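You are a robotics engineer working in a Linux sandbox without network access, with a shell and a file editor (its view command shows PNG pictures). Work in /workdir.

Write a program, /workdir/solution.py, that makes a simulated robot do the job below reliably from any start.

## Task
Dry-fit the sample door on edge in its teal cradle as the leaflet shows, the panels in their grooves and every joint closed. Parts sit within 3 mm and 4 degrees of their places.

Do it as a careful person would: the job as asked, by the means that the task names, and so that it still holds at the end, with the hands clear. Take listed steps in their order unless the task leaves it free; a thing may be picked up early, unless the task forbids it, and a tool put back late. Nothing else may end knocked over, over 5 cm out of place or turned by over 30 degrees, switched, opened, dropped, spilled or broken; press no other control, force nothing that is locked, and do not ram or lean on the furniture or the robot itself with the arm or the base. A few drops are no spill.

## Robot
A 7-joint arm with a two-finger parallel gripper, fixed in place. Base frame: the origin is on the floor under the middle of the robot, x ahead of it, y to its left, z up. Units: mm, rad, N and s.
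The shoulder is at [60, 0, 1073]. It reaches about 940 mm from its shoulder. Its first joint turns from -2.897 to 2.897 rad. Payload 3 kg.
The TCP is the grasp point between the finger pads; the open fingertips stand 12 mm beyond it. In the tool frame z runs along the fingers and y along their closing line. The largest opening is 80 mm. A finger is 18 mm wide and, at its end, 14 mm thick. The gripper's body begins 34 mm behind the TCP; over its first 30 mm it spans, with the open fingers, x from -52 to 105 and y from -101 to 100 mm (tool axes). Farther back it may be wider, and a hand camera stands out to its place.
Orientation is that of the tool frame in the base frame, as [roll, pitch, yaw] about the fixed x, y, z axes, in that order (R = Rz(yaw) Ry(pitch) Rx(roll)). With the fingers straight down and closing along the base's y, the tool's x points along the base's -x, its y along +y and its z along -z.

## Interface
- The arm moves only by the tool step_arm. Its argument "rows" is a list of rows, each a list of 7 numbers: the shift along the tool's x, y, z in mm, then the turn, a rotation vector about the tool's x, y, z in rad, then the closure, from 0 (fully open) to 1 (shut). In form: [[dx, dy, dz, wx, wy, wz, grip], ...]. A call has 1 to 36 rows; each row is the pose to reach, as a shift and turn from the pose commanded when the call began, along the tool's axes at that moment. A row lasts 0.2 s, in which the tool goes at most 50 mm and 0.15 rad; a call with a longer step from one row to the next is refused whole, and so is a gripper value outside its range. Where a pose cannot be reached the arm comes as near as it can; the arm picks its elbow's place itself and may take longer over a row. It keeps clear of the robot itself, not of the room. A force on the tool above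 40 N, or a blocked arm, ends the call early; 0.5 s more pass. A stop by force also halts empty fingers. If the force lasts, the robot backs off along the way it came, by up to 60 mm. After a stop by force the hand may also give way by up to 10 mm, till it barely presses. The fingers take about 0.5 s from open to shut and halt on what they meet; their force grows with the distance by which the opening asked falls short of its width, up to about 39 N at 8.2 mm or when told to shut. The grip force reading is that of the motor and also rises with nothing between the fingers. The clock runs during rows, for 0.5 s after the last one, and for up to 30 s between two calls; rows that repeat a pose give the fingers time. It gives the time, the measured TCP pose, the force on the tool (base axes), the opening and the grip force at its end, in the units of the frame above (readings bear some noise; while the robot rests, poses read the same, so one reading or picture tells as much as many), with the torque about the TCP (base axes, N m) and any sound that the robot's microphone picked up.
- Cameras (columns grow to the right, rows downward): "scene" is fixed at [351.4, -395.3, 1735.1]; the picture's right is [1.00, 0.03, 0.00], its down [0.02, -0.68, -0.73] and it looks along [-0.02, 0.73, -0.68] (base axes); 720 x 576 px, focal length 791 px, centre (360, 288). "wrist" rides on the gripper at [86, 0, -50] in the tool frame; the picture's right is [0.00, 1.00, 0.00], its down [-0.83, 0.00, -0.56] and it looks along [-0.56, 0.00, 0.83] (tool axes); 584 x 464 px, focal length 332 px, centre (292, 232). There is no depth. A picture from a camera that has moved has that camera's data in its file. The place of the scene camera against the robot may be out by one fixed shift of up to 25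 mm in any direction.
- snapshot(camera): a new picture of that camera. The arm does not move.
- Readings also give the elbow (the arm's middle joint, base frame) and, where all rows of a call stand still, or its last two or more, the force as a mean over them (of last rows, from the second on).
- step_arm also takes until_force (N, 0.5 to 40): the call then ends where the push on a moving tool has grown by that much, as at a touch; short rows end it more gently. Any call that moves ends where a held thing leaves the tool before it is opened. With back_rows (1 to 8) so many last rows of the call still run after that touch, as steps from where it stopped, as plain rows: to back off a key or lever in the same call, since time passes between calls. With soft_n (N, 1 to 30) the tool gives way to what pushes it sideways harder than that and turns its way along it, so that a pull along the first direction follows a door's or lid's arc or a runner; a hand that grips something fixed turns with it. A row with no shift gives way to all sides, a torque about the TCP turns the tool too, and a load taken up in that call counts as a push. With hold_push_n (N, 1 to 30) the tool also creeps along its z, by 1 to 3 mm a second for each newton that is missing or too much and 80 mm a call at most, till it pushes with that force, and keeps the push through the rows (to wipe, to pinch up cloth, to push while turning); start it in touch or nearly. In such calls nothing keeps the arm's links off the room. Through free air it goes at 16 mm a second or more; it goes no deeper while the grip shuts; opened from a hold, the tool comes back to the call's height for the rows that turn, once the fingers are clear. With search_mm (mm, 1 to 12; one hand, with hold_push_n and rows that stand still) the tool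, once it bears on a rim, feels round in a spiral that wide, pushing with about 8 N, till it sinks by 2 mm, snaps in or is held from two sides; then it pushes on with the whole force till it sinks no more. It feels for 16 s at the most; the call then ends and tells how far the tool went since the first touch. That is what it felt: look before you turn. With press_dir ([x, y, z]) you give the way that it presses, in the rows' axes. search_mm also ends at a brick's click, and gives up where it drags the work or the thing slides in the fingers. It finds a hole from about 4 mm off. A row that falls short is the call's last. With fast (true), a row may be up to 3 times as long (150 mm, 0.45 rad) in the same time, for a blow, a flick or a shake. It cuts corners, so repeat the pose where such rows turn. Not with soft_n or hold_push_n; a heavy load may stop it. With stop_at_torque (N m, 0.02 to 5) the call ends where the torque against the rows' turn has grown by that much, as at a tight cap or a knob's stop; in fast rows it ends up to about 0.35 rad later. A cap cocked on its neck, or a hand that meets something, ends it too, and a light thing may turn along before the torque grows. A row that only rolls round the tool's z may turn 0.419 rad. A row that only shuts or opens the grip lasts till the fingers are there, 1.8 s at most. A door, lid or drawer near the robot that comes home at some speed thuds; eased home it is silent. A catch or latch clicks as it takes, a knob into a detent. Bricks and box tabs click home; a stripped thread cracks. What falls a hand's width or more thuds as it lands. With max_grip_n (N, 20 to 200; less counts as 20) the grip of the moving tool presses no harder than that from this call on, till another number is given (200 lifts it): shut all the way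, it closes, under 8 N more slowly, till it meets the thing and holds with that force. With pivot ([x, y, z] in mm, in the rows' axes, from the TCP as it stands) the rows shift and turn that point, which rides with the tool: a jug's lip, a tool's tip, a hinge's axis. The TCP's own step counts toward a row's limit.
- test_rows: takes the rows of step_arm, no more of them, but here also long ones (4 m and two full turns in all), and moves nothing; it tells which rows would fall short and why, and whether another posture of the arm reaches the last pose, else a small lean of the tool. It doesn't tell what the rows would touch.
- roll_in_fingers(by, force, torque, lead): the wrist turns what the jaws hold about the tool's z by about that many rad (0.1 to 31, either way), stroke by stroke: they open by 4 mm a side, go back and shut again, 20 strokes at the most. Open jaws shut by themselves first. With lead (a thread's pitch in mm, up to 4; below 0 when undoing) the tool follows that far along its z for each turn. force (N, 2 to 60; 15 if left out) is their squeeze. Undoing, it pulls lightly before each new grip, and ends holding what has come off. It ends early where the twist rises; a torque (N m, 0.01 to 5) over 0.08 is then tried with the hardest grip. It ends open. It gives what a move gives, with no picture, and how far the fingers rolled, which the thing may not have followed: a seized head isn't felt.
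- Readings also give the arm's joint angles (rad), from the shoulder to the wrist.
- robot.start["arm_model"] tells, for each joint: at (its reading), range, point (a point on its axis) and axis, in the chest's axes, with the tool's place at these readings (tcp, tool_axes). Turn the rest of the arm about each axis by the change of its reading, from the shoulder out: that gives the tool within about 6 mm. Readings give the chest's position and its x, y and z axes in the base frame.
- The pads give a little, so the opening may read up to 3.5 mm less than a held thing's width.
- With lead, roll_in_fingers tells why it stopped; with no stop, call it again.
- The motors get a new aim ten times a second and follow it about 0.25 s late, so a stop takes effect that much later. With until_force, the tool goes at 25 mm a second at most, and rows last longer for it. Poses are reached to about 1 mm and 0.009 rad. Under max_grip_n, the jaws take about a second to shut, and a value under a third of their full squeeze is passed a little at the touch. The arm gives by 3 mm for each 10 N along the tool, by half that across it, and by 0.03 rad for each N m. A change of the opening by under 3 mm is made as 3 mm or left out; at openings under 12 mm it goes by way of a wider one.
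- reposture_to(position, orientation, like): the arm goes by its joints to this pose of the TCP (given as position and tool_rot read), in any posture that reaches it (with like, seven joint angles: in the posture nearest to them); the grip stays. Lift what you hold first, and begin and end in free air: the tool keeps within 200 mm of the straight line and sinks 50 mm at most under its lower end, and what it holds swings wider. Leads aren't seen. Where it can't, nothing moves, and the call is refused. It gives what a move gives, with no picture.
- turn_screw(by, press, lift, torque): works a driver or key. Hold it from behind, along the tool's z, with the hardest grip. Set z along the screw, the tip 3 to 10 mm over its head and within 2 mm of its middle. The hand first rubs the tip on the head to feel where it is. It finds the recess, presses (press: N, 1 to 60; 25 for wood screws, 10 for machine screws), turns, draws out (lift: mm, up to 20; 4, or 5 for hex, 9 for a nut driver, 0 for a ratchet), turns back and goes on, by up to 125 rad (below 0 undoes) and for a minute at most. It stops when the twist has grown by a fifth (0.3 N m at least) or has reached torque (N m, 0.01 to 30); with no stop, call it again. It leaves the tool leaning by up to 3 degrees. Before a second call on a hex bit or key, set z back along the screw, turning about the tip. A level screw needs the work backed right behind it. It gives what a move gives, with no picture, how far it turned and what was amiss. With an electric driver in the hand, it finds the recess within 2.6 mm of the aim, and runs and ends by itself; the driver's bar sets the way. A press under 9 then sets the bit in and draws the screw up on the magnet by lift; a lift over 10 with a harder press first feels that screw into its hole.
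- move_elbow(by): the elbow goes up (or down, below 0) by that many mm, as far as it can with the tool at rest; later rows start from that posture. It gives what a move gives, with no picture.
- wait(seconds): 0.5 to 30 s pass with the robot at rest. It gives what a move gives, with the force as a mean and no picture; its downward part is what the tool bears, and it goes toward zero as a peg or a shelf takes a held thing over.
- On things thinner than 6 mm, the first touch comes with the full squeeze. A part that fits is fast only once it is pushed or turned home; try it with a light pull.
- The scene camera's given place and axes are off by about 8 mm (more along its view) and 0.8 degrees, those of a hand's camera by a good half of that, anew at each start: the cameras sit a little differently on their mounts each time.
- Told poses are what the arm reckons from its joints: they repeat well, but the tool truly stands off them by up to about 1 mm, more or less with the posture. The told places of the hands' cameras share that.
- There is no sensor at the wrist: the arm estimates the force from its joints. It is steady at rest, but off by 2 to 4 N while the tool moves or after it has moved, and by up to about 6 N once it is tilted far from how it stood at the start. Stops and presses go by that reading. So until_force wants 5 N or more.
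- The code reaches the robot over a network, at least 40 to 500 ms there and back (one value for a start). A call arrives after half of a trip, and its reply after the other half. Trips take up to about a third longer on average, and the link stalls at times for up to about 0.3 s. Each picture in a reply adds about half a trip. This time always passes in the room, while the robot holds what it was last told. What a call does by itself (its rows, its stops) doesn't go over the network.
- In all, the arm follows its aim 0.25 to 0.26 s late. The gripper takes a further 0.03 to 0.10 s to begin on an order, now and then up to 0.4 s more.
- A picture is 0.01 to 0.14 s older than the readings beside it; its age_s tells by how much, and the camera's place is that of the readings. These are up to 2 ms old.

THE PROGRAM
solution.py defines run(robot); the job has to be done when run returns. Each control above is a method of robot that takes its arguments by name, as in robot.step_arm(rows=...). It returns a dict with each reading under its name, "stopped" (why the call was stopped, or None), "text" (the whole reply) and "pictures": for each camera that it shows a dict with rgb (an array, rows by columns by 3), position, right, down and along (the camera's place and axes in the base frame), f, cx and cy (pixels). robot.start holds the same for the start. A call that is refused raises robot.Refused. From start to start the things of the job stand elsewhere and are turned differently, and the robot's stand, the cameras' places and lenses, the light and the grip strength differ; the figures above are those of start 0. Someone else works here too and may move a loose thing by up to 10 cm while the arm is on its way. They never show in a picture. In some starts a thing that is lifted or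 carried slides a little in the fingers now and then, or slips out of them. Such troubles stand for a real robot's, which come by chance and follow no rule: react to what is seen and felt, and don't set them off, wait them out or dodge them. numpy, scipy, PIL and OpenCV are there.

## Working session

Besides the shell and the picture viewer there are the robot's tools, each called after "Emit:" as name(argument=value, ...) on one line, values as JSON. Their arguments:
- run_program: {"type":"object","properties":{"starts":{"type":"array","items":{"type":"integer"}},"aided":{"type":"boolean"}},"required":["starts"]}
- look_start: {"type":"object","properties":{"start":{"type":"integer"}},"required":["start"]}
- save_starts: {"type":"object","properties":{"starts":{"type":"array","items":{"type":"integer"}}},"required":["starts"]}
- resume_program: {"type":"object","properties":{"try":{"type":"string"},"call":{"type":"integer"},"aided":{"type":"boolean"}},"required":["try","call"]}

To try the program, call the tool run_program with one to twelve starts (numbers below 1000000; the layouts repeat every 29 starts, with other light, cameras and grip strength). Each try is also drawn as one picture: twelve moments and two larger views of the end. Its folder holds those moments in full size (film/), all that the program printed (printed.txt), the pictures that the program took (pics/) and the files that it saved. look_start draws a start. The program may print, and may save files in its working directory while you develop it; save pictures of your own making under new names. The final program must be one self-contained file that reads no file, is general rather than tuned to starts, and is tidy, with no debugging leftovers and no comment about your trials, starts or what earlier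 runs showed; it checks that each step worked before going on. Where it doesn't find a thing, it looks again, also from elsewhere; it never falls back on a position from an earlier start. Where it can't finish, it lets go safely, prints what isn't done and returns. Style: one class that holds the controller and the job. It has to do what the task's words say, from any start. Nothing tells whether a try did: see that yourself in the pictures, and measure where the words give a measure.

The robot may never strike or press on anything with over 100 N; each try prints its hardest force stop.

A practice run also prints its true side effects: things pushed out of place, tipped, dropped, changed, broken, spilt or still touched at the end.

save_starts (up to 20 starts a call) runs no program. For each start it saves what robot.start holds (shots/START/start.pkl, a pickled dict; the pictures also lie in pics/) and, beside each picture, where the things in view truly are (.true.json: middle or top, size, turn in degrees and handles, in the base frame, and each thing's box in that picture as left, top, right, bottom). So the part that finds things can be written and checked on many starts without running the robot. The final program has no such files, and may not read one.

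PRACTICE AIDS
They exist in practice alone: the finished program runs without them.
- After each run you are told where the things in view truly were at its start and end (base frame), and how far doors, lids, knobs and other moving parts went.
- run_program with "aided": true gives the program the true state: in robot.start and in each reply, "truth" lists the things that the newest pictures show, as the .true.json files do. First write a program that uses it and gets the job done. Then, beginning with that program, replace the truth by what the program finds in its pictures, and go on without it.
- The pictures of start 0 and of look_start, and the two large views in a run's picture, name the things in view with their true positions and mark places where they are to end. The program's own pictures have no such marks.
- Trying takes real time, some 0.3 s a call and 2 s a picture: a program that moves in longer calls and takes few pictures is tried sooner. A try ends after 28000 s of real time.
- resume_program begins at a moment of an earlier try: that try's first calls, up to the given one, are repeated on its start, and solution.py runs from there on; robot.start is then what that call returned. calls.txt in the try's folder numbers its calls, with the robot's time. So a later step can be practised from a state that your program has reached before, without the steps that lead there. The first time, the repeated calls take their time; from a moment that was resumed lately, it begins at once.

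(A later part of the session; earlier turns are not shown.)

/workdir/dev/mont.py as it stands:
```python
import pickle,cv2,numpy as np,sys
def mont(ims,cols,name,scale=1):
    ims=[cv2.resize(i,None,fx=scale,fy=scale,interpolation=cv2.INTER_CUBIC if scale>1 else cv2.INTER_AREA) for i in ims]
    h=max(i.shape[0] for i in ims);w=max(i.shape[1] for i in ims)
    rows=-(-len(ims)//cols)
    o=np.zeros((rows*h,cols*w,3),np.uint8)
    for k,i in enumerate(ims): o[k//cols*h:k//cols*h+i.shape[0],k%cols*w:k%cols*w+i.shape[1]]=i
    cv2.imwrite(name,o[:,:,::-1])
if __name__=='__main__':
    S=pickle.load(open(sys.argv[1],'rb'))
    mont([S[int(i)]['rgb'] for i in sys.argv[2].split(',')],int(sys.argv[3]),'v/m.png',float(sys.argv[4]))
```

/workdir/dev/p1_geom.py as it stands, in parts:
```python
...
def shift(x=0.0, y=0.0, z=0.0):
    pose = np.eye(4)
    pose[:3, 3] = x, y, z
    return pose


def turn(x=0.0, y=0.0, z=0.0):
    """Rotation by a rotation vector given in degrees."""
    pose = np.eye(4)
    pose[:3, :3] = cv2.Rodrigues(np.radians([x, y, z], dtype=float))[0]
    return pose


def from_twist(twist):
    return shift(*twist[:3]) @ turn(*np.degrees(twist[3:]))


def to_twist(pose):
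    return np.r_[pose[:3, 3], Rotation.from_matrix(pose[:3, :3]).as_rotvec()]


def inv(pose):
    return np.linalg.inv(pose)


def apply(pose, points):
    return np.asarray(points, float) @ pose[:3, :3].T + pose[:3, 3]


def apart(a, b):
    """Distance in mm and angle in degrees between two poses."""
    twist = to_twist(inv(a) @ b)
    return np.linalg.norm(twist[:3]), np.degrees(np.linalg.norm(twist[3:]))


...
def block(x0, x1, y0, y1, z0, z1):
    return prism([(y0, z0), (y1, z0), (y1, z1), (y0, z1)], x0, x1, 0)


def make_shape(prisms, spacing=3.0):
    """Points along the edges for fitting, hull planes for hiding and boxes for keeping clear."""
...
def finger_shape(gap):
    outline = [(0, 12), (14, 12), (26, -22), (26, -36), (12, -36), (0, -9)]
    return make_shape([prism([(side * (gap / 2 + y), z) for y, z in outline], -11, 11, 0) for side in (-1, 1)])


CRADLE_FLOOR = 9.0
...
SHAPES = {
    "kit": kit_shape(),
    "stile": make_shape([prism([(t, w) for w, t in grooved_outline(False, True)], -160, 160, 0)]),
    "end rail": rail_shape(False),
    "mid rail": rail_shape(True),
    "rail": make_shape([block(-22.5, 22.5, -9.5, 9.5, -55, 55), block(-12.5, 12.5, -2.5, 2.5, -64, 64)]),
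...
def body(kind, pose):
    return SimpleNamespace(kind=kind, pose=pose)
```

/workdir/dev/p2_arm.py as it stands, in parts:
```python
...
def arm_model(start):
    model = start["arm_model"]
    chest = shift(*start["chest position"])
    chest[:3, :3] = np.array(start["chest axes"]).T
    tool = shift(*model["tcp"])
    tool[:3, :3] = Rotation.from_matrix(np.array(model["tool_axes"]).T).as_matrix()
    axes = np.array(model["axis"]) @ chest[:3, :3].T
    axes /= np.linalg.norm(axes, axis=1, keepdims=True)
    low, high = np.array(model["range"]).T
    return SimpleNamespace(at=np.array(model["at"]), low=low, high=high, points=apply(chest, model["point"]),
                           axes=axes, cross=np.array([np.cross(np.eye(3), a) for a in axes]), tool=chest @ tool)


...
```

Emit:
run_program(starts=[19,4], aided=true)

```text
start 19: the program ran to its end; ended at 38 s after 22 calls; force stops 0; side effects: none; picture: runs/007_start19/film.png
truly, at the start (base frame, mm): door stile middle [562.0, 119.0, 754.0], turned 95.0 degrees; door stile middle [820.0, 90.0, 754.0], turned -90.0 degrees; end rail middle [837.0, 389.0, 743.0], turned -57.0 degrees; mid rail middle [574.0, 479.0, 741.0], turned -129.0 degrees; end rail middle [643.0, 482.0, 756.0], turned 174.0 degrees; door panel middle [650.0, -220.0, 796.0], turned -90.0 degrees; door panel middle [760.0, -220.0, 796.0], turned -90.0 degrees
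truly, at the end (base frame, mm): door stile middle [562.0, 119.0, 754.0], turned 95.0 degrees; door stile middle [820.0, 90.0, 754.0], turned -90.0 degrees; end rail middle [837.0, 389.0, 743.0], turned -57.0 degrees; mid rail middle [574.0, 479.0, 741.0], turned -129.0 degrees; end rail middle [643.0, 482.0, 756.0], turned 174.0 degrees; door panel middle [650.0, -220.0, 796.0], turned -90.0 degrees; door panel middle [760.0, -220.0, 796.0], turned -90.0 degrees
s 1.8 [ 0.14 -0.18  0.05  2.37  0.01  0.96  0.18] [-0.02  0.    0.02 -0.   -0.    0.   -0.  ] [0.32 0.37] None
s 4.1 [0.51 0.32 0.16 1.71 0.   1.19 0.66] [-0.02  0.    0.02 -0.   -0.    0.    0.  ] [0.52 0.16] None
s 10.4 [-0.57  0.69  1.24  1.91 -0.67  0.58 -3.26] [-0.01  0.01  0.01 -0.01 -0.02  0.01  0.01] [0.74 0.29] None
s 12.8 [-1.28  1.11  1.64  2.14 -1.    0.87 -3.41] [ 0.   -0.01 -0.   -0.    0.01 -0.   -0.  ] [0.35 0.24] None
s 20.3 [-0.49  0.2   0.32  1.79  0.21  1.22  1.32] [-0.03 -0.    0.03  0.   -0.   -0.   -0.  ] [0.6  0.27] None
r 23.6 [ 0.72  0.95 -0.46  1.25  1.12  0.7   1.9 ] [ 0.03  0.01 -0.04 -0.01  0.04  0.02 -0.01] [0.69 0.2 ] None
no ik (array([-299.,  127.,   11.]), 260, np.float64(206.59453948096592), 10)
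no ik (array([-299.,  127.,   11.]), 280, np.float64(266.5945394809659), 0)
r 27.4 [ 0.69  0.8  -0.3   1.38  0.29  0.83 -0.15] [ 0.02  0.   -0.02  0.    0.02  0.   -0.01] [0.27 0.21] None
r 30.9 [ 0.74  0.44 -0.    2.02  1.13  0.33  1.58] [-0.    0.    0.    0.   -0.01 -0.    0.01] [0.9  0.23] None
r 33.2 [ 0.76  0.64 -0.    1.55  0.22  0.96  1.45] [-0. -0.  0.  0. -0.  0.  0.] [0.59 0.1 ] None
r 35.5 [ 0.94  0.56 -0.32  1.81  1.15  0.49  1.67] [-0.03 -0.01  0.03  0.   -0.02 -0.01  0.01] [0.41 0.16] None
r 37.8 [ 0.87  0.84 -0.27  1.19  0.41  1.16  1.39] [ 0.02  0.   -0.02  0.    0.02  0.   -0.01] [0.45 0.23] None

start 4: the program ran to its end; ended at 43 s after 22 calls; force stops 0; side effects: none; picture: runs/007_start4/film.png
truly, at the start (base frame, mm): door stile middle [187.0, 527.0, 754.0], turned -45.0 degrees; door stile middle [339.0, 679.0, 754.0], turned -45.0 degrees; end rail middle [-6.0, 699.0, 741.0], turned -114.0 degrees; mid rail middle [-81.0, 734.0, 741.0], turned -33.0 degrees; end rail middle [103.0, 517.0, 738.0], turned -114.0 degrees; door panel middle [438.0, 339.0, 796.0], turned -45.0 degrees; door panel middle [516.0, 417.0, 796.0], turned -45.0 degrees; door cradle middle [262.0, 601.0, 777.0], turned -45.0 degrees; sample door kit board middle [262.0, 601.0, 743.0], turned -45.0 degrees
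truly, at the end (base frame, mm): door stile middle [187.0, 527.0, 754.0], turned -45.0 degrees; door stile middle [339.0, 679.0, 754.0], turned -45.0 degrees; end rail middle [-6.0, 699.0, 741.0], turned -114.0 degrees; mid rail middle [-81.0, 734.0, 741.0], turned -33.0 degrees; end rail middle [103.0, 517.0, 738.0], turned -114.0 degrees; door panel middle [438.0, 339.0, 796.0], turned -45.0 degrees; door panel middle [516.0, 417.0, 796.0], turned -45.0 degrees; door cradle middle [262.0, 601.0, 777.0], turned -45.0 degrees; sample door kit board middle [262.0, 601.0, 743.0], turned -45.0 degrees
s 1.7 [ 1.39 -0.18  0.04  2.36  0.01  0.96  0.63] [-0.05 -0.    0.05  0.    0.01 -0.   -0.01] [1.38 0.03] None
s 5.0 [1.64 0.6  0.12 1.27 0.   1.32 0.95] [-0.03  0.    0.04  0.   -0.03 -0.    0.01] [0.3  0.25] None
s 12.1 [ 1.12  0.51  0.57  1.71 -0.28  0.49 -3.2 ] [-0.04  0.01  0.04 -0.   -0.04  0.01  0.03] [0.81 0.14] None
s 15.7 [-0.2   0.6   1.56  2.26 -0.7   0.49 -3.19] [ 0.    0.03  0.   -0.   -0.04  0.01  0.03] [0.54 0.16] None
s 23.6 [ 0.49 -0.09  0.44  2.14  0.34  1.07  1.55] [-0.05 -0.    0.05 -0.    0.    0.01  0.  ] [0.59 0.32] None
r 26.8 [1.52 0.44 0.14 2.03 1.05 0.29 1.62] [-0.03  0.    0.03  0.   -0.02 -0.01  0.02] [0.47 0.33] None
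r 29.6 [1.59 0.64 0.11 1.56 0.14 0.95 1.5 ] [-0.01  0.    0.01  0.   -0.01 -0.    0.  ] [0.63 0.13] None
r 32.5 [ 1.93  0.55 -0.21  1.84  1.14  0.44  1.64] [-0.   -0.    0.    0.    0.   -0.01 -0.  ] [0.3  0.27] None
r 35.1 [ 1.91  0.81 -0.22  1.27  0.37  1.1   1.4 ] [ 0.01 -0.   -0.01  0.    0.01 -0.   -0.01] [0.43 0.2 ] None
r 38.9 [ 1.76  0.04 -0.27  2.56  1.59  0.3   1.12] [-0.04 -0.    0.04  0.   -0.   -0.    0.  ] [0.78 0.13] None
r 42.2 [ 1.67  0.17 -0.15  2.32  0.32  0.68  1.35] [-0.  0.  0. -0. -0.  0. -0.] [0.35 0.12] None
```

```bash
cd /workdir; sed -i 's/^        print(tag.*$//; s/if not Q: print(.no ik.,a); return False/if not Q: return False/' dev/collect.py; cat dev/p1_geom.py dev/p2_arm.py dev/collect.py > solution.py; python3 -c "import solution"
```

```text
(no output)
```

Emit:
run_program(starts=[0,2,5,8,10,11,16,20,21,24,27,28], aided=true)

```text
start 0: the program ran to its end; ended at 42 s after 22 calls; force stops 0; side effects: none; picture: runs/008_start0/film.png
truly, at the start (base frame, mm): door stile middle [329.0, 456.0, 754.0], turned -45.0 degrees; door stile middle [481.0, 608.0, 754.0], turned -45.0 degrees; end rail middle [82.0, 802.0, 741.0], turned -57.0 degrees; mid rail middle [143.0, 577.0, 741.0], turned -55.0 degrees; end rail middle [104.0, 654.0, 741.0], turned 74.0 degrees; door panel middle [580.0, 269.0, 796.0], turned -45.0 degrees; door panel middle [658.0, 346.0, 796.0], turned -45.0 degrees; door cradle middle [403.0, 530.0, 777.0], turned -45.0 degrees; sample door kit board middle [403.0, 530.0, 743.0], turned -45.0 degrees
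truly, at the end (base frame, mm): door stile middle [329.0, 456.0, 754.0], turned -45.0 degrees; door stile middle [481.0, 608.0, 754.0], turned -45.0 degrees; end rail middle [82.0, 802.0, 741.0], turned -57.0 degrees; mid rail middle [143.0, 577.0, 741.0], turned -55.0 degrees; end rail middle [104.0, 654.0, 741.0], turned 74.0 degrees; door panel middle [580.0, 269.0, 796.0], turned -45.0 degrees; door panel middle [658.0, 346.0, 796.0], turned -45.0 degrees; door cradle middle [403.0, 530.0, 777.0], turned -45.0 degrees; sample door kit board middle [403.0, 530.0, 743.0], turned -45.0 degrees

start 2: the program ran to its end; ended at 35 s after 22 calls; force stops 0; side effects: none; picture: runs/008_start2/film.png
truly, at the start (base frame, mm): door stile middle [489.0, 258.0, 754.0], turned 93.0 degrees; door stile middle [720.0, 190.0, 754.0], turned -90.0 degrees; end rail middle [447.0, 531.0, 741.0], turned -76.0 degrees; mid rail middle [688.0, 518.0, 741.0], turned 77.0 degrees; end rail middle [525.0, 622.0, 741.0], turned -49.0 degrees; door panel middle [550.0, -120.0, 796.0], turned -90.0 degrees; door panel middle [660.0, -120.0, 796.0], turned -90.0 degrees
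truly, at the end (base frame, mm): door stile middle [489.0, 258.0, 754.0], turned 93.0 degrees; door stile middle [720.0, 190.0, 754.0], turned -90.0 degrees; end rail middle [447.0, 531.0, 741.0], turned -76.0 degrees; mid rail middle [688.0, 518.0, 741.0], turned 77.0 degrees; end rail middle [525.0, 622.0, 741.0], turned -49.0 degrees; door panel middle [550.0, -120.0, 796.0], turned -90.0 degrees; door panel middle [660.0, -120.0, 796.0], turned -90.0 degrees

start 5: the program ran to its end; ended at 33 s after 22 calls; force stops 0; side effects: none; picture: runs/008_start5/film.png
truly, at the start (base frame, mm): door stile middle [478.0, 198.0, 754.0], turned 111.0 degrees; door stile middle [720.0, 190.0, 754.0], turned -90.0 degrees; end rail middle [451.0, 487.0, 741.0], turned -127.0 degrees; mid rail middle [604.0, 567.0, 741.0], turned 179.0 degrees; end rail middle [673.0, 432.0, 753.0], turned -78.0 degrees; door panel middle [550.0, -120.0, 796.0], turned -90.0 degrees; door panel middle [660.0, -120.0, 796.0], turned -90.0 degrees
truly, at the end (base frame, mm): door stile middle [478.0, 198.0, 754.0], turned 111.0 degrees; door stile middle [720.0, 190.0, 754.0], turned -90.0 degrees; end rail middle [451.0, 487.0, 741.0], turned -127.0 degrees; mid rail middle [604.0, 567.0, 741.0], turned 179.0 degrees; end rail middle [673.0, 432.0, 753.0], turned -78.0 degrees; door panel middle [550.0, -120.0, 796.0], turned -90.0 degrees; door panel middle [660.0, -120.0, 796.0], turned -90.0 degrees; door cradle middle [610.0, 190.0, 777.0], turned -90.0 degrees; sample door kit board middle [610.0, 190.0, 743.0], turned -90.0 degrees; sample door leaflet middle [882.0, 211.0, 853.0], turned -88.0 degrees

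start 8: the program ran to its end; ended at 36 s after 22 calls; force stops 0; side effects: none; picture: runs/008_start8/film.png
truly, at the start (base frame, mm): door stile middle [364.0, 350.0, 754.0], turned -45.0 degrees; door stile middle [516.0, 502.0, 754.0], turned -45.0 degrees; end rail middle [297.0, 653.0, 757.0], turned -7.0 degrees; mid rail middle [110.0, 607.0, 741.0], turned 47.0 degrees; end rail middle [350.0, 712.0, 741.0], turned 168.0 degrees; door panel middle [615.0, 163.0, 796.0], turned -45.0 degrees; door panel middle [693.0, 240.0, 796.0], turned -45.0 degrees; door cradle middle [438.0, 424.0, 777.0], turned -45.0 degrees; sample door kit board middle [438.0, 424.0, 743.0], turned -45.0 degrees
truly, at the end (base frame, mm): door stile middle [364.0, 350.0, 754.0], turned -45.0 degrees; door stile middle [516.0, 502.0, 754.0], turned -45.0 degrees; end rail middle [297.0, 653.0, 757.0], turned -7.0 degrees; mid rail middle [110.0, 607.0, 741.0], turned 47.0 degrees; end rail middle [350.0, 712.0, 741.0], turned 168.0 degrees; door panel middle [615.0, 163.0, 796.0], turned -45.0 degrees; door panel middle [693.0, 240.0, 796.0], turned -45.0 degrees; sample door leaflet middle [622.0, 608.0, 853.0], turned -45.0 degrees; door cradle middle [438.0, 424.0, 777.0], turned -45.0 degrees; sample door kit board middle [438.0, 424.0, 743.0], turned -45.0 degrees

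start 10: the program ran to its end; ended at 39 s after 22 calls; force stops 0; side effects: none; picture: runs/008_start10/film.png
truly, at the start (base frame, mm): door stile middle [293.0, 491.0, 754.0], turned -45.0 degrees; door stile middle [445.0, 643.0, 754.0], turned -45.0 degrees; end rail middle [17.0, 768.0, 741.0], turned 26.0 degrees; mid rail middle [182.0, 504.0, 737.0], turned 45.0 degrees; end rail middle [107.0, 591.0, 740.0], turned 150.0 degrees; door panel middle [544.0, 304.0, 796.0], turned -45.0 degrees; door panel middle [622.0, 382.0, 796.0], turned -45.0 degrees; door cradle middle [368.0, 566.0, 777.0], turned -45.0 degrees; sample door kit board middle [368.0, 566.0, 743.0], turned -45.0 degrees
truly, at the end (base frame, mm): door stile middle [293.0, 491.0, 754.0], turned -45.0 degrees; door stile middle [445.0, 643.0, 754.0], turned -45.0 degrees; end rail middle [17.0, 768.0, 741.0], turned 26.0 degrees; mid rail middle [182.0, 504.0, 737.0], turned 45.0 degrees; end rail middle [107.0, 591.0, 740.0], turned 150.0 degrees; door panel middle [544.0, 304.0, 796.0], turned -45.0 degrees; door panel middle [622.0, 382.0, 796.0], turned -45.0 degrees; door cradle middle [368.0, 566.0, 777.0], turned -45.0 degrees; sample door kit board middle [368.0, 566.0, 743.0], turned -45.0 degrees

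start 11: the program ran to its end; ended at 41 s after 22 calls; force stops 0; side effects: none; picture: runs/008_start11/film.png
truly, at the start (base frame, mm): door stile middle [455.0, 140.0, 754.0], turned -90.0 degrees; door stile middle [670.0, 140.0, 754.0], turned -90.0 degrees; end rail middle [426.0, 562.0, 741.0], turned 103.0 degrees; mid rail middle [413.0, 479.0, 741.0], turned 84.0 degrees; end rail middle [416.0, 120.0, 741.0], turned -4.0 degrees; door panel middle [500.0, -170.0, 796.0], turned -90.0 degrees; door panel middle [610.0, -170.0, 796.0], turned -90.0 degrees
truly, at the end (base frame, mm): door stile middle [455.0, 140.0, 754.0], turned -90.0 degrees; door stile middle [670.0, 140.0, 754.0], turned -90.0 degrees; mid rail middle [413.0, 479.0, 741.0], turned 84.0 degrees; end rail middle [416.0, 120.0, 741.0], turned -4.0 degrees; door panel middle [500.0, -170.0, 796.0], turned -90.0 degrees; door panel middle [610.0, -170.0, 796.0], turned -90.0 degrees; door cradle middle [560.0, 140.0, 777.0], turned -90.0 degrees; sample door kit board middle [560.0, 140.0, 743.0], turned -90.0 degrees; sample door leaflet middle [831.0, 108.0, 853.0], turned -91.0 degrees

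start 16: the program ran to its end; ended at 47 s after 22 calls; force stops 0; side effects: none; picture: runs/008_start16/film.png
truly, at the start (base frame, mm): door stile middle [293.0, 421.0, 754.0], turned -45.0 degrees; door stile middle [445.0, 573.0, 754.0], turned -45.0 degrees; end rail middle [181.0, 805.0, 741.0], turned -17.0 degrees; mid rail middle [294.0, 768.0, 741.0], turned 49.0 degrees; end rail middle [37.0, 692.0, 748.0], turned -135.0 degrees; door panel middle [544.0, 233.0, 796.0], turned -45.0 degrees; door panel middle [622.0, 311.0, 796.0], turned -45.0 degrees; door cradle middle [368.0, 495.0, 777.0], turned -45.0 degrees; sample door kit board middle [368.0, 495.0, 743.0], turned -45.0 degrees; sample door leaflet middle [551.0, 679.0, 853.0], turned -45.0 degrees
truly, at the end (base frame, mm): door stile middle [293.0, 421.0, 754.0], turned -45.0 degrees; door stile middle [445.0, 573.0, 754.0], turned -45.0 degrees; end rail middle [181.0, 805.0, 741.0], turned -17.0 degrees; mid rail middle [294.0, 768.0, 741.0], turned 49.0 degrees; end rail middle [37.0, 692.0, 748.0], turned -135.0 degrees; door panel middle [544.0, 233.0, 796.0], turned -45.0 degrees; door panel middle [622.0, 311.0, 796.0], turned -45.0 degrees; door cradle middle [368.0, 495.0, 777.0], turned -45.0 degrees

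start 20: the program ran to its end; ended at 38 s after 22 calls; force stops 0; side effects: none; picture: runs/008_start20/film.png
truly, at the start (base frame, mm): door stile middle [501.0, 305.0, 754.0], turned -30.0 degrees; door stile middle [481.0, 679.0, 754.0], turned -45.0 degrees; end rail middle [11.0, 781.0, 741.0], turned 167.0 degrees; mid rail middle [56.0, 749.0, 741.0], turned 170.0 degrees; end rail middle [129.0, 668.0, 741.0], turned -113.0 degrees; door panel middle [580.0, 339.0, 796.0], turned -45.0 degrees; door panel middle [658.0, 417.0, 796.0], turned -45.0 degrees
truly, at the end (base frame, mm): door stile middle [501.0, 305.0, 754.0], turned -30.0 degrees; door stile middle [481.0, 679.0, 754.0], turned -45.0 degrees; end rail middle [11.0, 781.0, 741.0], turned 167.0 degrees; mid rail middle [56.0, 749.0, 741.0], turned 170.0 degrees; end rail middle [129.0, 668.0, 741.0], turned -113.0 degrees; door panel middle [658.0, 417.0, 796.0], turned -45.0 degrees; door cradle middle [403.0, 601.0, 777.0], turned -45.0 degrees; sample door kit board middle [403.0, 601.0, 743.0], turned -45.0 degrees

start 21: the program ran to its end; ended at 38 s after 22 calls; force stops 0; side effects: none; picture: runs/008_start21/film.png
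truly, at the start (base frame, mm): door stile middle [323.0, 282.0, 742.0], turned -47.0 degrees; door stile middle [445.0, 573.0, 754.0], turned -45.0 degrees; end rail middle [165.0, 789.0, 741.0], turned -80.0 degrees; mid rail middle [-28.0, 687.0, 741.0], turned -19.0 degrees; end rail middle [284.0, 783.0, 741.0], turned 128.0 degrees; door panel middle [544.0, 233.0, 796.0], turned -45.0 degrees; door panel middle [622.0, 311.0, 796.0], turned -45.0 degrees
truly, at the end (base frame, mm): door stile middle [323.0, 282.0, 742.0], turned -47.0 degrees; door stile middle [445.0, 573.0, 754.0], turned -45.0 degrees; end rail middle [165.0, 789.0, 741.0], turned -80.0 degrees; mid rail middle [-28.0, 687.0, 741.0], turned -19.0 degrees; end rail middle [284.0, 783.0, 741.0], turned 128.0 degrees; door panel middle [544.0, 233.0, 796.0], turned -45.0 degrees; door panel middle [622.0, 311.0, 796.0], turned -45.0 degrees; door cradle middle [368.0, 495.0, 777.0], turned -45.0 degrees; sample door kit board middle [368.0, 495.0, 743.0], turned -45.0 degrees; sample door leaflet middle [600.0, 653.0, 853.0], turned -43.0 degrees

start 24: the program ran to its end; ended at 39 s after 22 calls; force stops 0; side effects: none; picture: runs/008_start24/film.png
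truly, at the start (base frame, mm): door stile middle [547.0, -320.0, 754.0], turned 45.0 degrees; door stile middle [714.0, -446.0, 754.0], turned -135.0 degrees; end rail middle [910.0, -43.0, 741.0], turned -134.0 degrees; mid rail middle [840.0, -100.0, 753.0], turned 174.0 degrees; end rail middle [812.0, -6.0, 741.0], turned 161.0 degrees; door panel middle [375.0, -545.0, 796.0], turned -135.0 degrees; door panel middle [452.0, -622.0, 796.0], turned -135.0 degrees
truly, at the end (base frame, mm): door stile middle [547.0, -320.0, 754.0], turned 45.0 degrees; door stile middle [714.0, -446.0, 754.0], turned -135.0 degrees; end rail middle [910.0, -43.0, 741.0], turned -134.0 degrees; mid rail middle [840.0, -100.0, 753.0], turned 174.0 degrees; end rail middle [812.0, -6.0, 741.0], turned 161.0 degrees; door panel middle [375.0, -545.0, 796.0], turned -135.0 degrees; door panel middle [452.0, -622.0, 796.0], turned -135.0 degrees

start 27: the program ran to its end; ended at 41 s after 22 calls; force stops 0; side effects: none; picture: runs/008_start27/film.png
truly, at the start (base frame, mm): door stile middle [292.0, 378.0, 754.0], turned -25.0 degrees; door stile middle [481.0, 537.0, 754.0], turned -45.0 degrees; end rail middle [284.0, 770.0, 741.0], turned 76.0 degrees; mid rail middle [74.0, 629.0, 741.0], turned 41.0 degrees; end rail middle [112.0, 517.0, 740.0], turned 149.0 degrees; door panel middle [580.0, 198.0, 796.0], turned -45.0 degrees; door panel middle [658.0, 276.0, 796.0], turned -45.0 degrees
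truly, at the end (base frame, mm): door stile middle [292.0, 378.0, 754.0], turned -25.0 degrees; door stile middle [481.0, 537.0, 754.0], turned -45.0 degrees; end rail middle [284.0, 770.0, 741.0], turned 76.0 degrees; mid rail middle [74.0, 629.0, 741.0], turned 41.0 degrees; end rail middle [112.0, 517.0, 740.0], turned 149.0 degrees; door panel middle [580.0, 198.0, 796.0], turned -45.0 degrees; door panel middle [658.0, 276.0, 796.0], turned -45.0 degrees; door cradle middle [403.0, 460.0, 777.0], turned -45.0 degrees; sample door kit board middle [403.0, 460.0, 743.0], turned -45.0 degrees

start 28: the program ran to its end; ended at 34 s after 22 calls; force stops 0; side effects: none; picture: runs/008_start28/film.png
truly, at the start (base frame, mm): door stile middle [238.0, 410.0, 754.0], turned -58.0 degrees; door stile middle [481.0, 537.0, 754.0], turned -45.0 degrees; end rail middle [309.0, 754.0, 741.0], turned 166.0 degrees; mid rail middle [50.0, 635.0, 741.0], turned -154.0 degrees; end rail middle [174.0, 599.0, 753.0], turned 68.0 degrees; door panel middle [580.0, 198.0, 796.0], turned -45.0 degrees; door panel middle [658.0, 276.0, 796.0], turned -45.0 degrees; door cradle middle [403.0, 460.0, 777.0], turned -45.0 degrees; sample door kit board middle [403.0, 460.0, 743.0], turned -45.0 degrees; sample door leaflet middle [587.0, 643.0, 853.0], turned -45.0 degrees
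truly, at the end (base frame, mm): door stile middle [238.0, 410.0, 754.0], turned -58.0 degrees; door stile middle [481.0, 537.0, 754.0], turned -45.0 degrees; end rail middle [309.0, 754.0, 741.0], turned 166.0 degrees; mid rail middle [50.0, 635.0, 741.0], turned -154.0 degrees; end rail middle [174.0, 599.0, 753.0], turned 68.0 degrees; door panel middle [580.0, 198.0, 796.0], turned -45.0 degrees; door cradle middle [403.0, 460.0, 777.0], turned -45.0 degrees; sample door kit board middle [403.0, 460.0, 743.0], turned -45.0 degrees
```

```bash
cd /workdir; cat > dev/data.py <<'E'
import pickle,glob,cv2,numpy as np,sys
sys.path.insert(0,'/workdir/dev')
from mont import mont
def load(s):
    f=sorted(glob.glob(f'/workdir/runs/00[78]_start{s}/shots.pkl'))[-1]
    D=pickle.load(open(f,'rb'))
    for x in D['shots']: x['rgb']=cv2.imdecode(x['rgb'],1)
    return D
ALL=[0,2,4,5,8,10,11,16,19,20,21,24,27,28]
E
python3 -c "
import sys; sys.path.insert(0,'dev')
from data import *
mont([load(s)['shots'][2]['rgb'][20:400,40:544] for s in ALL[1:13]],4,'v/m.png',.95)"
```

```text
(no output)
```

View /workdir/v/m.png

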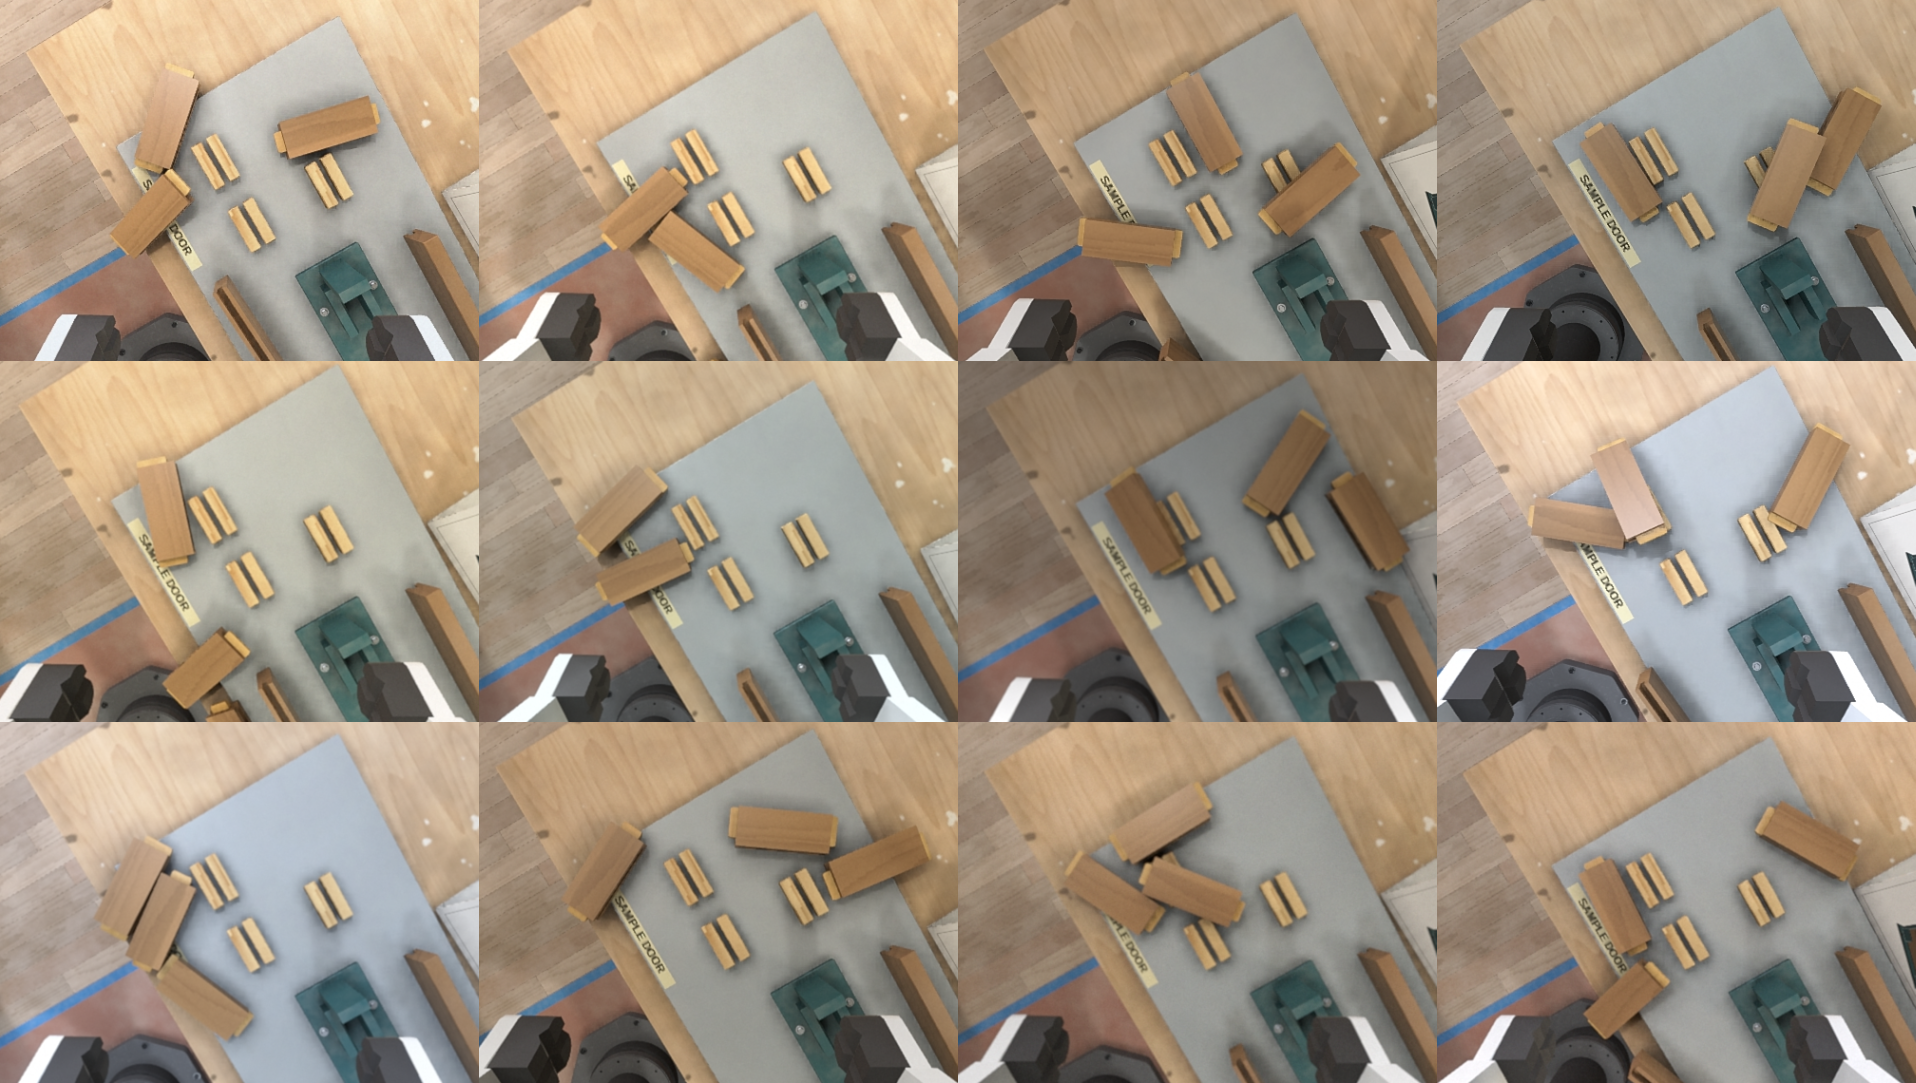

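```bash
cd /workdir; cat > dev/p3_vis.py <<'E'

# ---------------------------------------------------------------- pictures

def make_view(picture, tool=None, gap=80.0):
    """A picture with its camera; with the tool's pose, the fingers count as hiding things."""
    camera = shift(*picture["position"])
    axes = np.array([picture["right"], picture["down"], picture["along"]]).T
    camera[:3, :3] = Rotation.from_matrix(axes).as_matrix()
    image = cv2.GaussianBlur(picture["rgb"].astype(np.float32), (0, 0), 0.6)
    return SimpleNamespace(told=camera, camera=camera, image=image, focal=picture["f"], tool=tool,
                           centre=np.array([picture["cx"], picture["cy"]]) - 0.5,
                           fingers=[] if tool is None else [(finger_shape(gap), tool)])


def project(view, points):
    local = apply(inv(view.camera), points)
    return local[..., :2] / np.maximum(local[..., 2:], 1.0) * view.focal + view.centre


def in_frame(view, pixels, border=3):
    return ((pixels > border) & (pixels < 2 * view.centre - border)).all(-1)


def sample(image, pixels):
    return cv2.remap(image, pixels.astype(np.float32), None, cv2.INTER_LINEAR, borderMode=cv2.BORDER_REPLICATE)


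def hidden(view, points, bodies):
    """Which of the points lie behind a body or a finger."""
    covered = np.zeros(len(points), bool)
    solids = [(SHAPES[b.kind], b.pose, 0.2) for b in bodies] + [(s, pose, -2.5) for s, pose in view.fingers]
    for shape, pose, shrink in solids:
        eye = apply(inv(pose), view.camera[:3, 3])
        rays = (points - view.camera[:3, 3]) @ pose[:3, :3]
        for planes in shape.hulls:
            slope = planes[:, :3] @ rays.T + 1e-9
            crossing = -(planes[:, :3] @ eye + planes[:, 3] + shrink)[:, None] / slope
            enter = np.where(slope < 0, crossing, 0).max(0)
            covered |= np.maximum(enter, 0) < np.where(slope > 0, crossing, 1).min(0).clip(None, 1)
    return covered


def find_edges(view, thing, bodies, reach):
    """For each visible edge point of a body, the offset in pixels to the likeliest edge in the picture."""
    shape = SHAPES[thing.kind]
    points = apply(thing.pose, shape.points)
    pixels = project(view, points)
    keep = np.flatnonzero(in_frame(view, pixels, reach + 2))
    keep = keep[~hidden(view, points[keep], bodies)]
    if len(keep) < 5:
        return None
    points, pixels, numbers = points[keep], pixels[keep], shape.numbers[keep]
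    along = project(view, points + shape.directions[keep] @ thing.pose[:3, :3].T) - pixels
    normals = along[:, ::-1] * [1, -1] / (np.linalg.norm(along, axis=1, keepdims=True) + 1e-9)
    steps = np.arange(-reach - 1.5, reach + 1.51, 0.5)
    colours = sample(view.image, pixels[:, None] + steps[:, None] * normals[:, None])
    slopes = (colours[:, 2:] - colours[:, :-2]) / (colours[:, 2:] + colours[:, :-2] + 80).mean(2, keepdims=True)
    same = (numbers[1:] == numbers[:-1])[:, None, None]
    pooled = slopes.copy()
    pooled[1:] += np.where(same, slopes[:-1], slopes[1:])
    pooled[:-1] += np.where(same, slopes[1:], slopes[:-1])
    contrast = np.linalg.norm(pooled - 0.5 * pooled.mean(2, keepdims=True), axis=2)
    left, middle, right = contrast[:, :-2], contrast[:, 1:-1], contrast[:, 2:]
    offsets = steps[2:-2] + 0.25 * (left - right) / np.minimum(left - 2 * middle + right, -1e-9)
    strength = np.where((middle > left) & (middle >= right), middle ** 2 / (middle ** 2 + 0.05 ** 2), 0)
    best = (strength * np.exp(-0.5 * (steps[2:-2] / (0.8 * reach + 0.5)) ** 2)).argmax(1)
    rows = np.arange(len(best))
    return SimpleNamespace(points=points, normals=normals, offsets=np.clip(offsets[rows, best], -reach - 1, reach + 1),
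                           strength=strength[rows, best], spacing=np.linalg.norm(along, axis=1))


def fit(views, things, others, reaches, mount=None):
    """Moves the things until their edges lie on those of the pictures.

    Each thing carries `sigma`, how far it may shift (mm) and turn (degrees) along its own axes.
    With `mount`, the error of the hand camera's mounting is fitted too, and returned.
    """
    sigmas = [np.r_[t.sigma[:3], np.radians(t.sigma[3:])] for t in things]
    prior = 1 / np.concatenate(sigmas + [[5, 5, 5, 0.01, 0.01, 0.01]]) ** 2
    anchors = [inv(t.pose) for t in things]
    for reach in reaches:
        rows, offsets, strengths = [], [], []
        for view, (i, thing) in product(views, enumerate(things)):
            found = find_edges(view, thing, things + others, reach)
            if found is None:
                continue
            local = apply(inv(view.camera), found.points)
            lean = (found.normals * local[:, :2]).sum(1) / local[:, 2]
            pull = np.c_[found.normals, -lean] * view.focal / local[:, 2:]
            own_pull = pull @ view.camera[:3, :3].T @ thing.pose[:3, :3]
            jac = np.zeros((len(pull), len(prior)))
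            jac[:, 6 * i:6 * i + 6] = np.c_[own_pull, np.cross(apply(inv(thing.pose), found.points), own_pull)]
            if mount is not None:
                jac[:, -6:] = -np.c_[pull, np.cross(local, pull)]
            rows.append(jac)
            offsets.append(found.offsets)
            strengths.append(found.strength)
        if not rows:
            break
        jac, offsets, strengths = np.concatenate(rows), np.concatenate(offsets), np.concatenate(strengths)
        drift = np.concatenate([to_twist(a @ t.pose) for a, t in zip(anchors, things)]
                               + [np.zeros(6) if mount is None else to_twist(mount)])
        step = np.zeros(len(prior))
        for scale in np.array([0.6, 0.4, 0.3, 0.25]) * reach:
            weights = 0.3 * strengths / (scale ** 2 + (offsets - jac @ step) ** 2)
            step = np.linalg.solve(jac.T * weights @ jac + np.diag(prior), jac.T @ (weights * offsets) - prior * drift)
        for i, thing in enumerate(things):
            thing.pose = thing.pose @ from_twist(step[6 * i:6 * i + 6])
        if mount is not None:
            mount = mount @ from_twist(step[-6:])
            for view in views:
                view.camera = view.told @ mount
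    return mount


def edge_support(views, thing, others, slack=1.0):
    """The share of a body's visible edge points that the pictures confirm, and their number."""
    found = [find_edges(view, thing, [thing] + others, 2.5 * slack) for view in views]
    hits = [f.strength * np.exp(-0.5 * (f.offsets / slack) ** 2) for f in found if f is not None]
    return (np.concatenate(hits).mean(), sum(map(len, hits))) if hits else (0.0, 0)


def plan_view(view, image, plane, xs, ys):
    """The image as seen square on to a plane, and where it is valid."""
    pixels = project(view, apply(plane, np.stack(np.broadcast_arrays(xs, ys[:, None], 0.0), -1)))
    return sample(image, pixels), in_frame(view, pixels)


def find_cradle(view, shoulder, height):
    """Score and rough kit pose of the teal bar that best matches the cradle's base."""
    red, green, blue = np.log(view.image + 8).transpose(2, 0, 1)
    tint = (green + blue) / 2 - red
    tint -= np.clip(np.percentile(tint, 75), -0.1, 0.1)
    teal = np.clip((tint - 0.12) / 0.15, 0, 1) * np.clip((0.25 - np.abs(green - blue)) / 0.1, 0, 1)
    xs, ys = np.arange(-700, 701, 5.0), np.arange(250, 951, 5.0)
    best = (-1.0, None)
    for angle in range(-180, 0, 3):
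        plane = shift(shoulder[0], shoulder[1], height) @ turn(z=angle)
        seen, valid = plan_view(view, teal.astype(np.float32), plane @ shift(z=CRADLE_FLOOR), xs, ys)
        inner, outer = (cv2.boxFilter(seen * valid, -1, size, normalize=False) for size in ((73, 17), (93, 37)))
        score = inner / (73 * 17) - 1.5 * (outer - inner) / (93 * 37 - 73 * 17)
        row, column = np.unravel_index(score.argmax(), score.shape)
        if score[row, column] > best[0]:
            best = (score[row, column], plane @ shift(xs[column], ys[row]))
    return best

E
cat > dev/lib.py <<'E'
import sys,os,time,glob
os.environ.setdefault('OMP_NUM_THREADS','1')
sys.path.insert(0,'/workdir/dev')
for f in sorted(glob.glob('/workdir/dev/p[0-9]_*.py')): exec(compile(open(f).read(),f,'exec'))
from data import *
np.set_printoptions(suppress=True,linewidth=200,precision=2)
def draw(view,things,others=[],sc=1,col=(255,0,255)):
    im=cv2.resize(view.image.clip(0,255).astype(np.uint8),None,fx=sc,fy=sc,interpolation=cv2.INTER_CUBIC)
    for t in things:
        P=apply(t.pose,SHAPES[t.kind].points);u=project(view,P)[~hidden(view,P,things+others)]
        for a in u[in_frame(view,u)]: cv2.circle(im,tuple(np.round(((a+.5)*sc-.5)*8).astype(int)),6,col,-1,cv2.LINE_AA,3)
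    return im
E
cat > /tmp/c.py <<'E'
import sys; sys.path.insert(0,'dev')
from lib import *
out={}
for s in ALL:
    D=load(s);V=[make_view(x,x['tool']) for x in D['shots']];t0=time.time()
    sc,k=find_cradle(V[0],[60,0],732);e0=to_twist(inv(D['kit'])@k)
    kit=body('kit',k);kit.sigma=[20,20,10,.01,.01,3]
    m=fit(V[:1],[kit],[],[10,7,5,3]);
    m=fit(V[:2],[kit],[],[12,9,6,4],np.eye(4))
    for v in V: v.camera=v.told@m
    m=fit(V[:5],[kit],[],[16,12,9,6,4,3,2,1.5,1.5],m);t1=time.time()-t0
    e=to_twist(inv(D['kit'])@kit.pose);sup=[edge_support([v],kit,[])[0] for v in V[:5]]
    for v in V: v.camera=v.told@m
    m2=fit(V,[kit],[],[3,2,1.5,1.5],m);e2=to_twist(inv(D['kit'])@kit.pose)
    print(s,f'{sc:.2f}',e0[:2],'err',e[:3],f'{np.degrees(e[5]):.2f}',e2[:3],'m',to_twist(m)[:3],np.degrees(to_twist(m)[3:]),'dm',np.array(apart(m,m2)),np.array(sup),f'{t1:.1f}')
    out[s]=(kit.pose,m2)
pickle.dump(out,open('v/cal.pkl','wb'))
E
python3 /tmp/c.py
```

```text
0 0.66 [ 2.16 -2.71] err [-0.51 -0.46 -1.23] 0.01 [-0.31 -0.73  0.01] m [3.44 2.85 1.47] [ 0.53 -0.11 -0.02] dm [0.98 0.04] [0.7  0.77 0.75 0.78 0.71] 0.4
2 0.64 [-0.  0.] err [-1.34  0.44 -1.22] 0.03 [-1.23  0.6  -1.89] m [-2.43 -3.41  0.79] [ 0.13  0.36 -0.31] dm [0.77 0.06] [0.74 0.79 0.8  0.8  0.71] 0.4
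4 0.69 [-2.58 -7.15] err [-0.4  -0.08  0.54] 0.05 [-0.29  0.16 -0.46] m [-0.65  1.98 -5.65] [-0.18 -0.06  0.12] dm [1.44 0.09] [0.68 0.75 0.76 0.77 0.68] 0.4
5 0.66 [-0. -5.] err [-0.15 -0.07  0.48] 0.08 [ 0.18  0.21 -1.42] m [-2.15  1.09 -1.78] [-0.2   0.25 -0.3 ] dm [1.92 0.15] [0.67 0.76 0.75 0.73 0.71] 0.4
8 0.65 [ 2.46 -7.5 ] err [ 0.12  0.35 -1.49] -0.00 [ 0.33  0.23 -0.76] m [-5.05  1.59  7.78] [-0.01  0.53  0.03] dm [0.9  0.11] [0.7  0.72 0.73 0.74 0.74] 0.4
10 0.67 [  2.72 -12.35] err [ 0.43 -0.3   0.86] -0.00 [ 0.45 -0.33  0.91] m [4.04 2.13 5.89] [-0.49 -0.12  0.33] dm [0.56 0.06] [0.66 0.73 0.74 0.75 0.66] 0.4
11 0.67 [-0. -5.] err [-0.12 -0.06  0.08] 0.01 [-0.02 -0.16  0.55] m [ -1.63  -0.04 -14.66] [0.11 0.06 0.13] dm [0.5  0.04] [0.67 0.72 0.74 0.74 0.67] 0.4
16 0.62 [-2.48 -2.15] err [-0.58  1.35 -3.45] -0.04 [-0.38  0.72 -0.26] m [-1.14 -5.37  6.16] [-0.23 -0.01 -0.54] dm [3.35 0.14] [0.62 0.63 0.65 0.65 0.57] 0.5
19 0.68 [  5. -15.] err [ 0.08 -0.31  0.92] 0.04 [-0.11  0.18 -1.46] m [5.17 8.52 3.57] [-0.14  0.12 -0.31] dm [2.63 0.12] [0.71 0.68 0.66 0.78 0.7 ] 0.4
20 0.67 [-2.99  2.44] err [-0.66  1.16  1.8 ] 0.03 [-0.89  1.79 -1.19] m [ 1.51 -2.95 -0.83] [-0.   -0.06 -0.28] dm [3.17 0.17] [0.63 0.69 0.71 0.73 0.63] 0.4
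21 0.64 [ 7.52 -7.15] err [0.56 0.47 0.27] 0.05 [ 0.55  0.64 -0.53] m [2.47 6.74 6.11] [ 0.45  0.58 -0.16] dm [1.7  0.19] [0.69 0.74 0.75 0.77 0.67] 0.4
24 0.69 [ 2.37 -7.56] err [-0.16  0.12 -5.51] 0.00 [ 0.43 -0.27 -3.8 ] m [ 3.19 -0.24  0.75] [-0.22  0.08 -0.34] dm [2.62 0.26] [0.6  0.58 0.51 0.57 0.57] 0.4
27 0.64 [ 2.31 -2.86] err [ 0.66  0.65 -1.62] -0.09 [ 0.56  0.58 -0.95] m [ 2.11  0.35 -5.15] [-0.03  0.2   0.1 ] dm [1.31 0.14] [0.66 0.73 0.74 0.72 0.63] 0.4
28 0.72 [ 2.31 -7.86] err [ 0.81 -0.14 -2.56] 0.03 [ 1.09 -0.42 -0.91] m [-0.81  2.53  1.36] [0.45 0.16 0.34] dm [1.58 0.16] [0.63 0.64 0.64 0.66 0.69] 0.4
```

```bash
cd /workdir; cat > /tmp/f.py <<'E'
import sys; sys.path.insert(0,'dev')
from lib import *
cal=pickle.load(open('v/cal.pkl','rb'));ims=[]
SHAPES['pads']=make_shape([block(-9,9,s*40,s*54,-8,12) for s in(-1,1)],1.5)
for s in (0,11,10):
    D=load(s);x=D['shots'][4];v=make_view(x);v.camera=v.told@cal[s][1];v.image=255*(x['rgb'].astype(np.float32)/255)**.6
    im=draw(v,[body('pads',x['tool'])],sc=4);ims+=[im[1240:1856,80:720]]
for s in (0,11,10):
    D=load(s);x=D['shots'][4];v=make_view(x);v.camera=v.told@cal[s][1];v.image=255*(x['rgb'].astype(np.float32)/255)**.6
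    im=draw(v,[],sc=4);ims+=[im[1240:1856,1560:2200]]
mont(ims,3,'v/m.png',.8)
E
python3 /tmp/f.py
```

```text
(no output)
```

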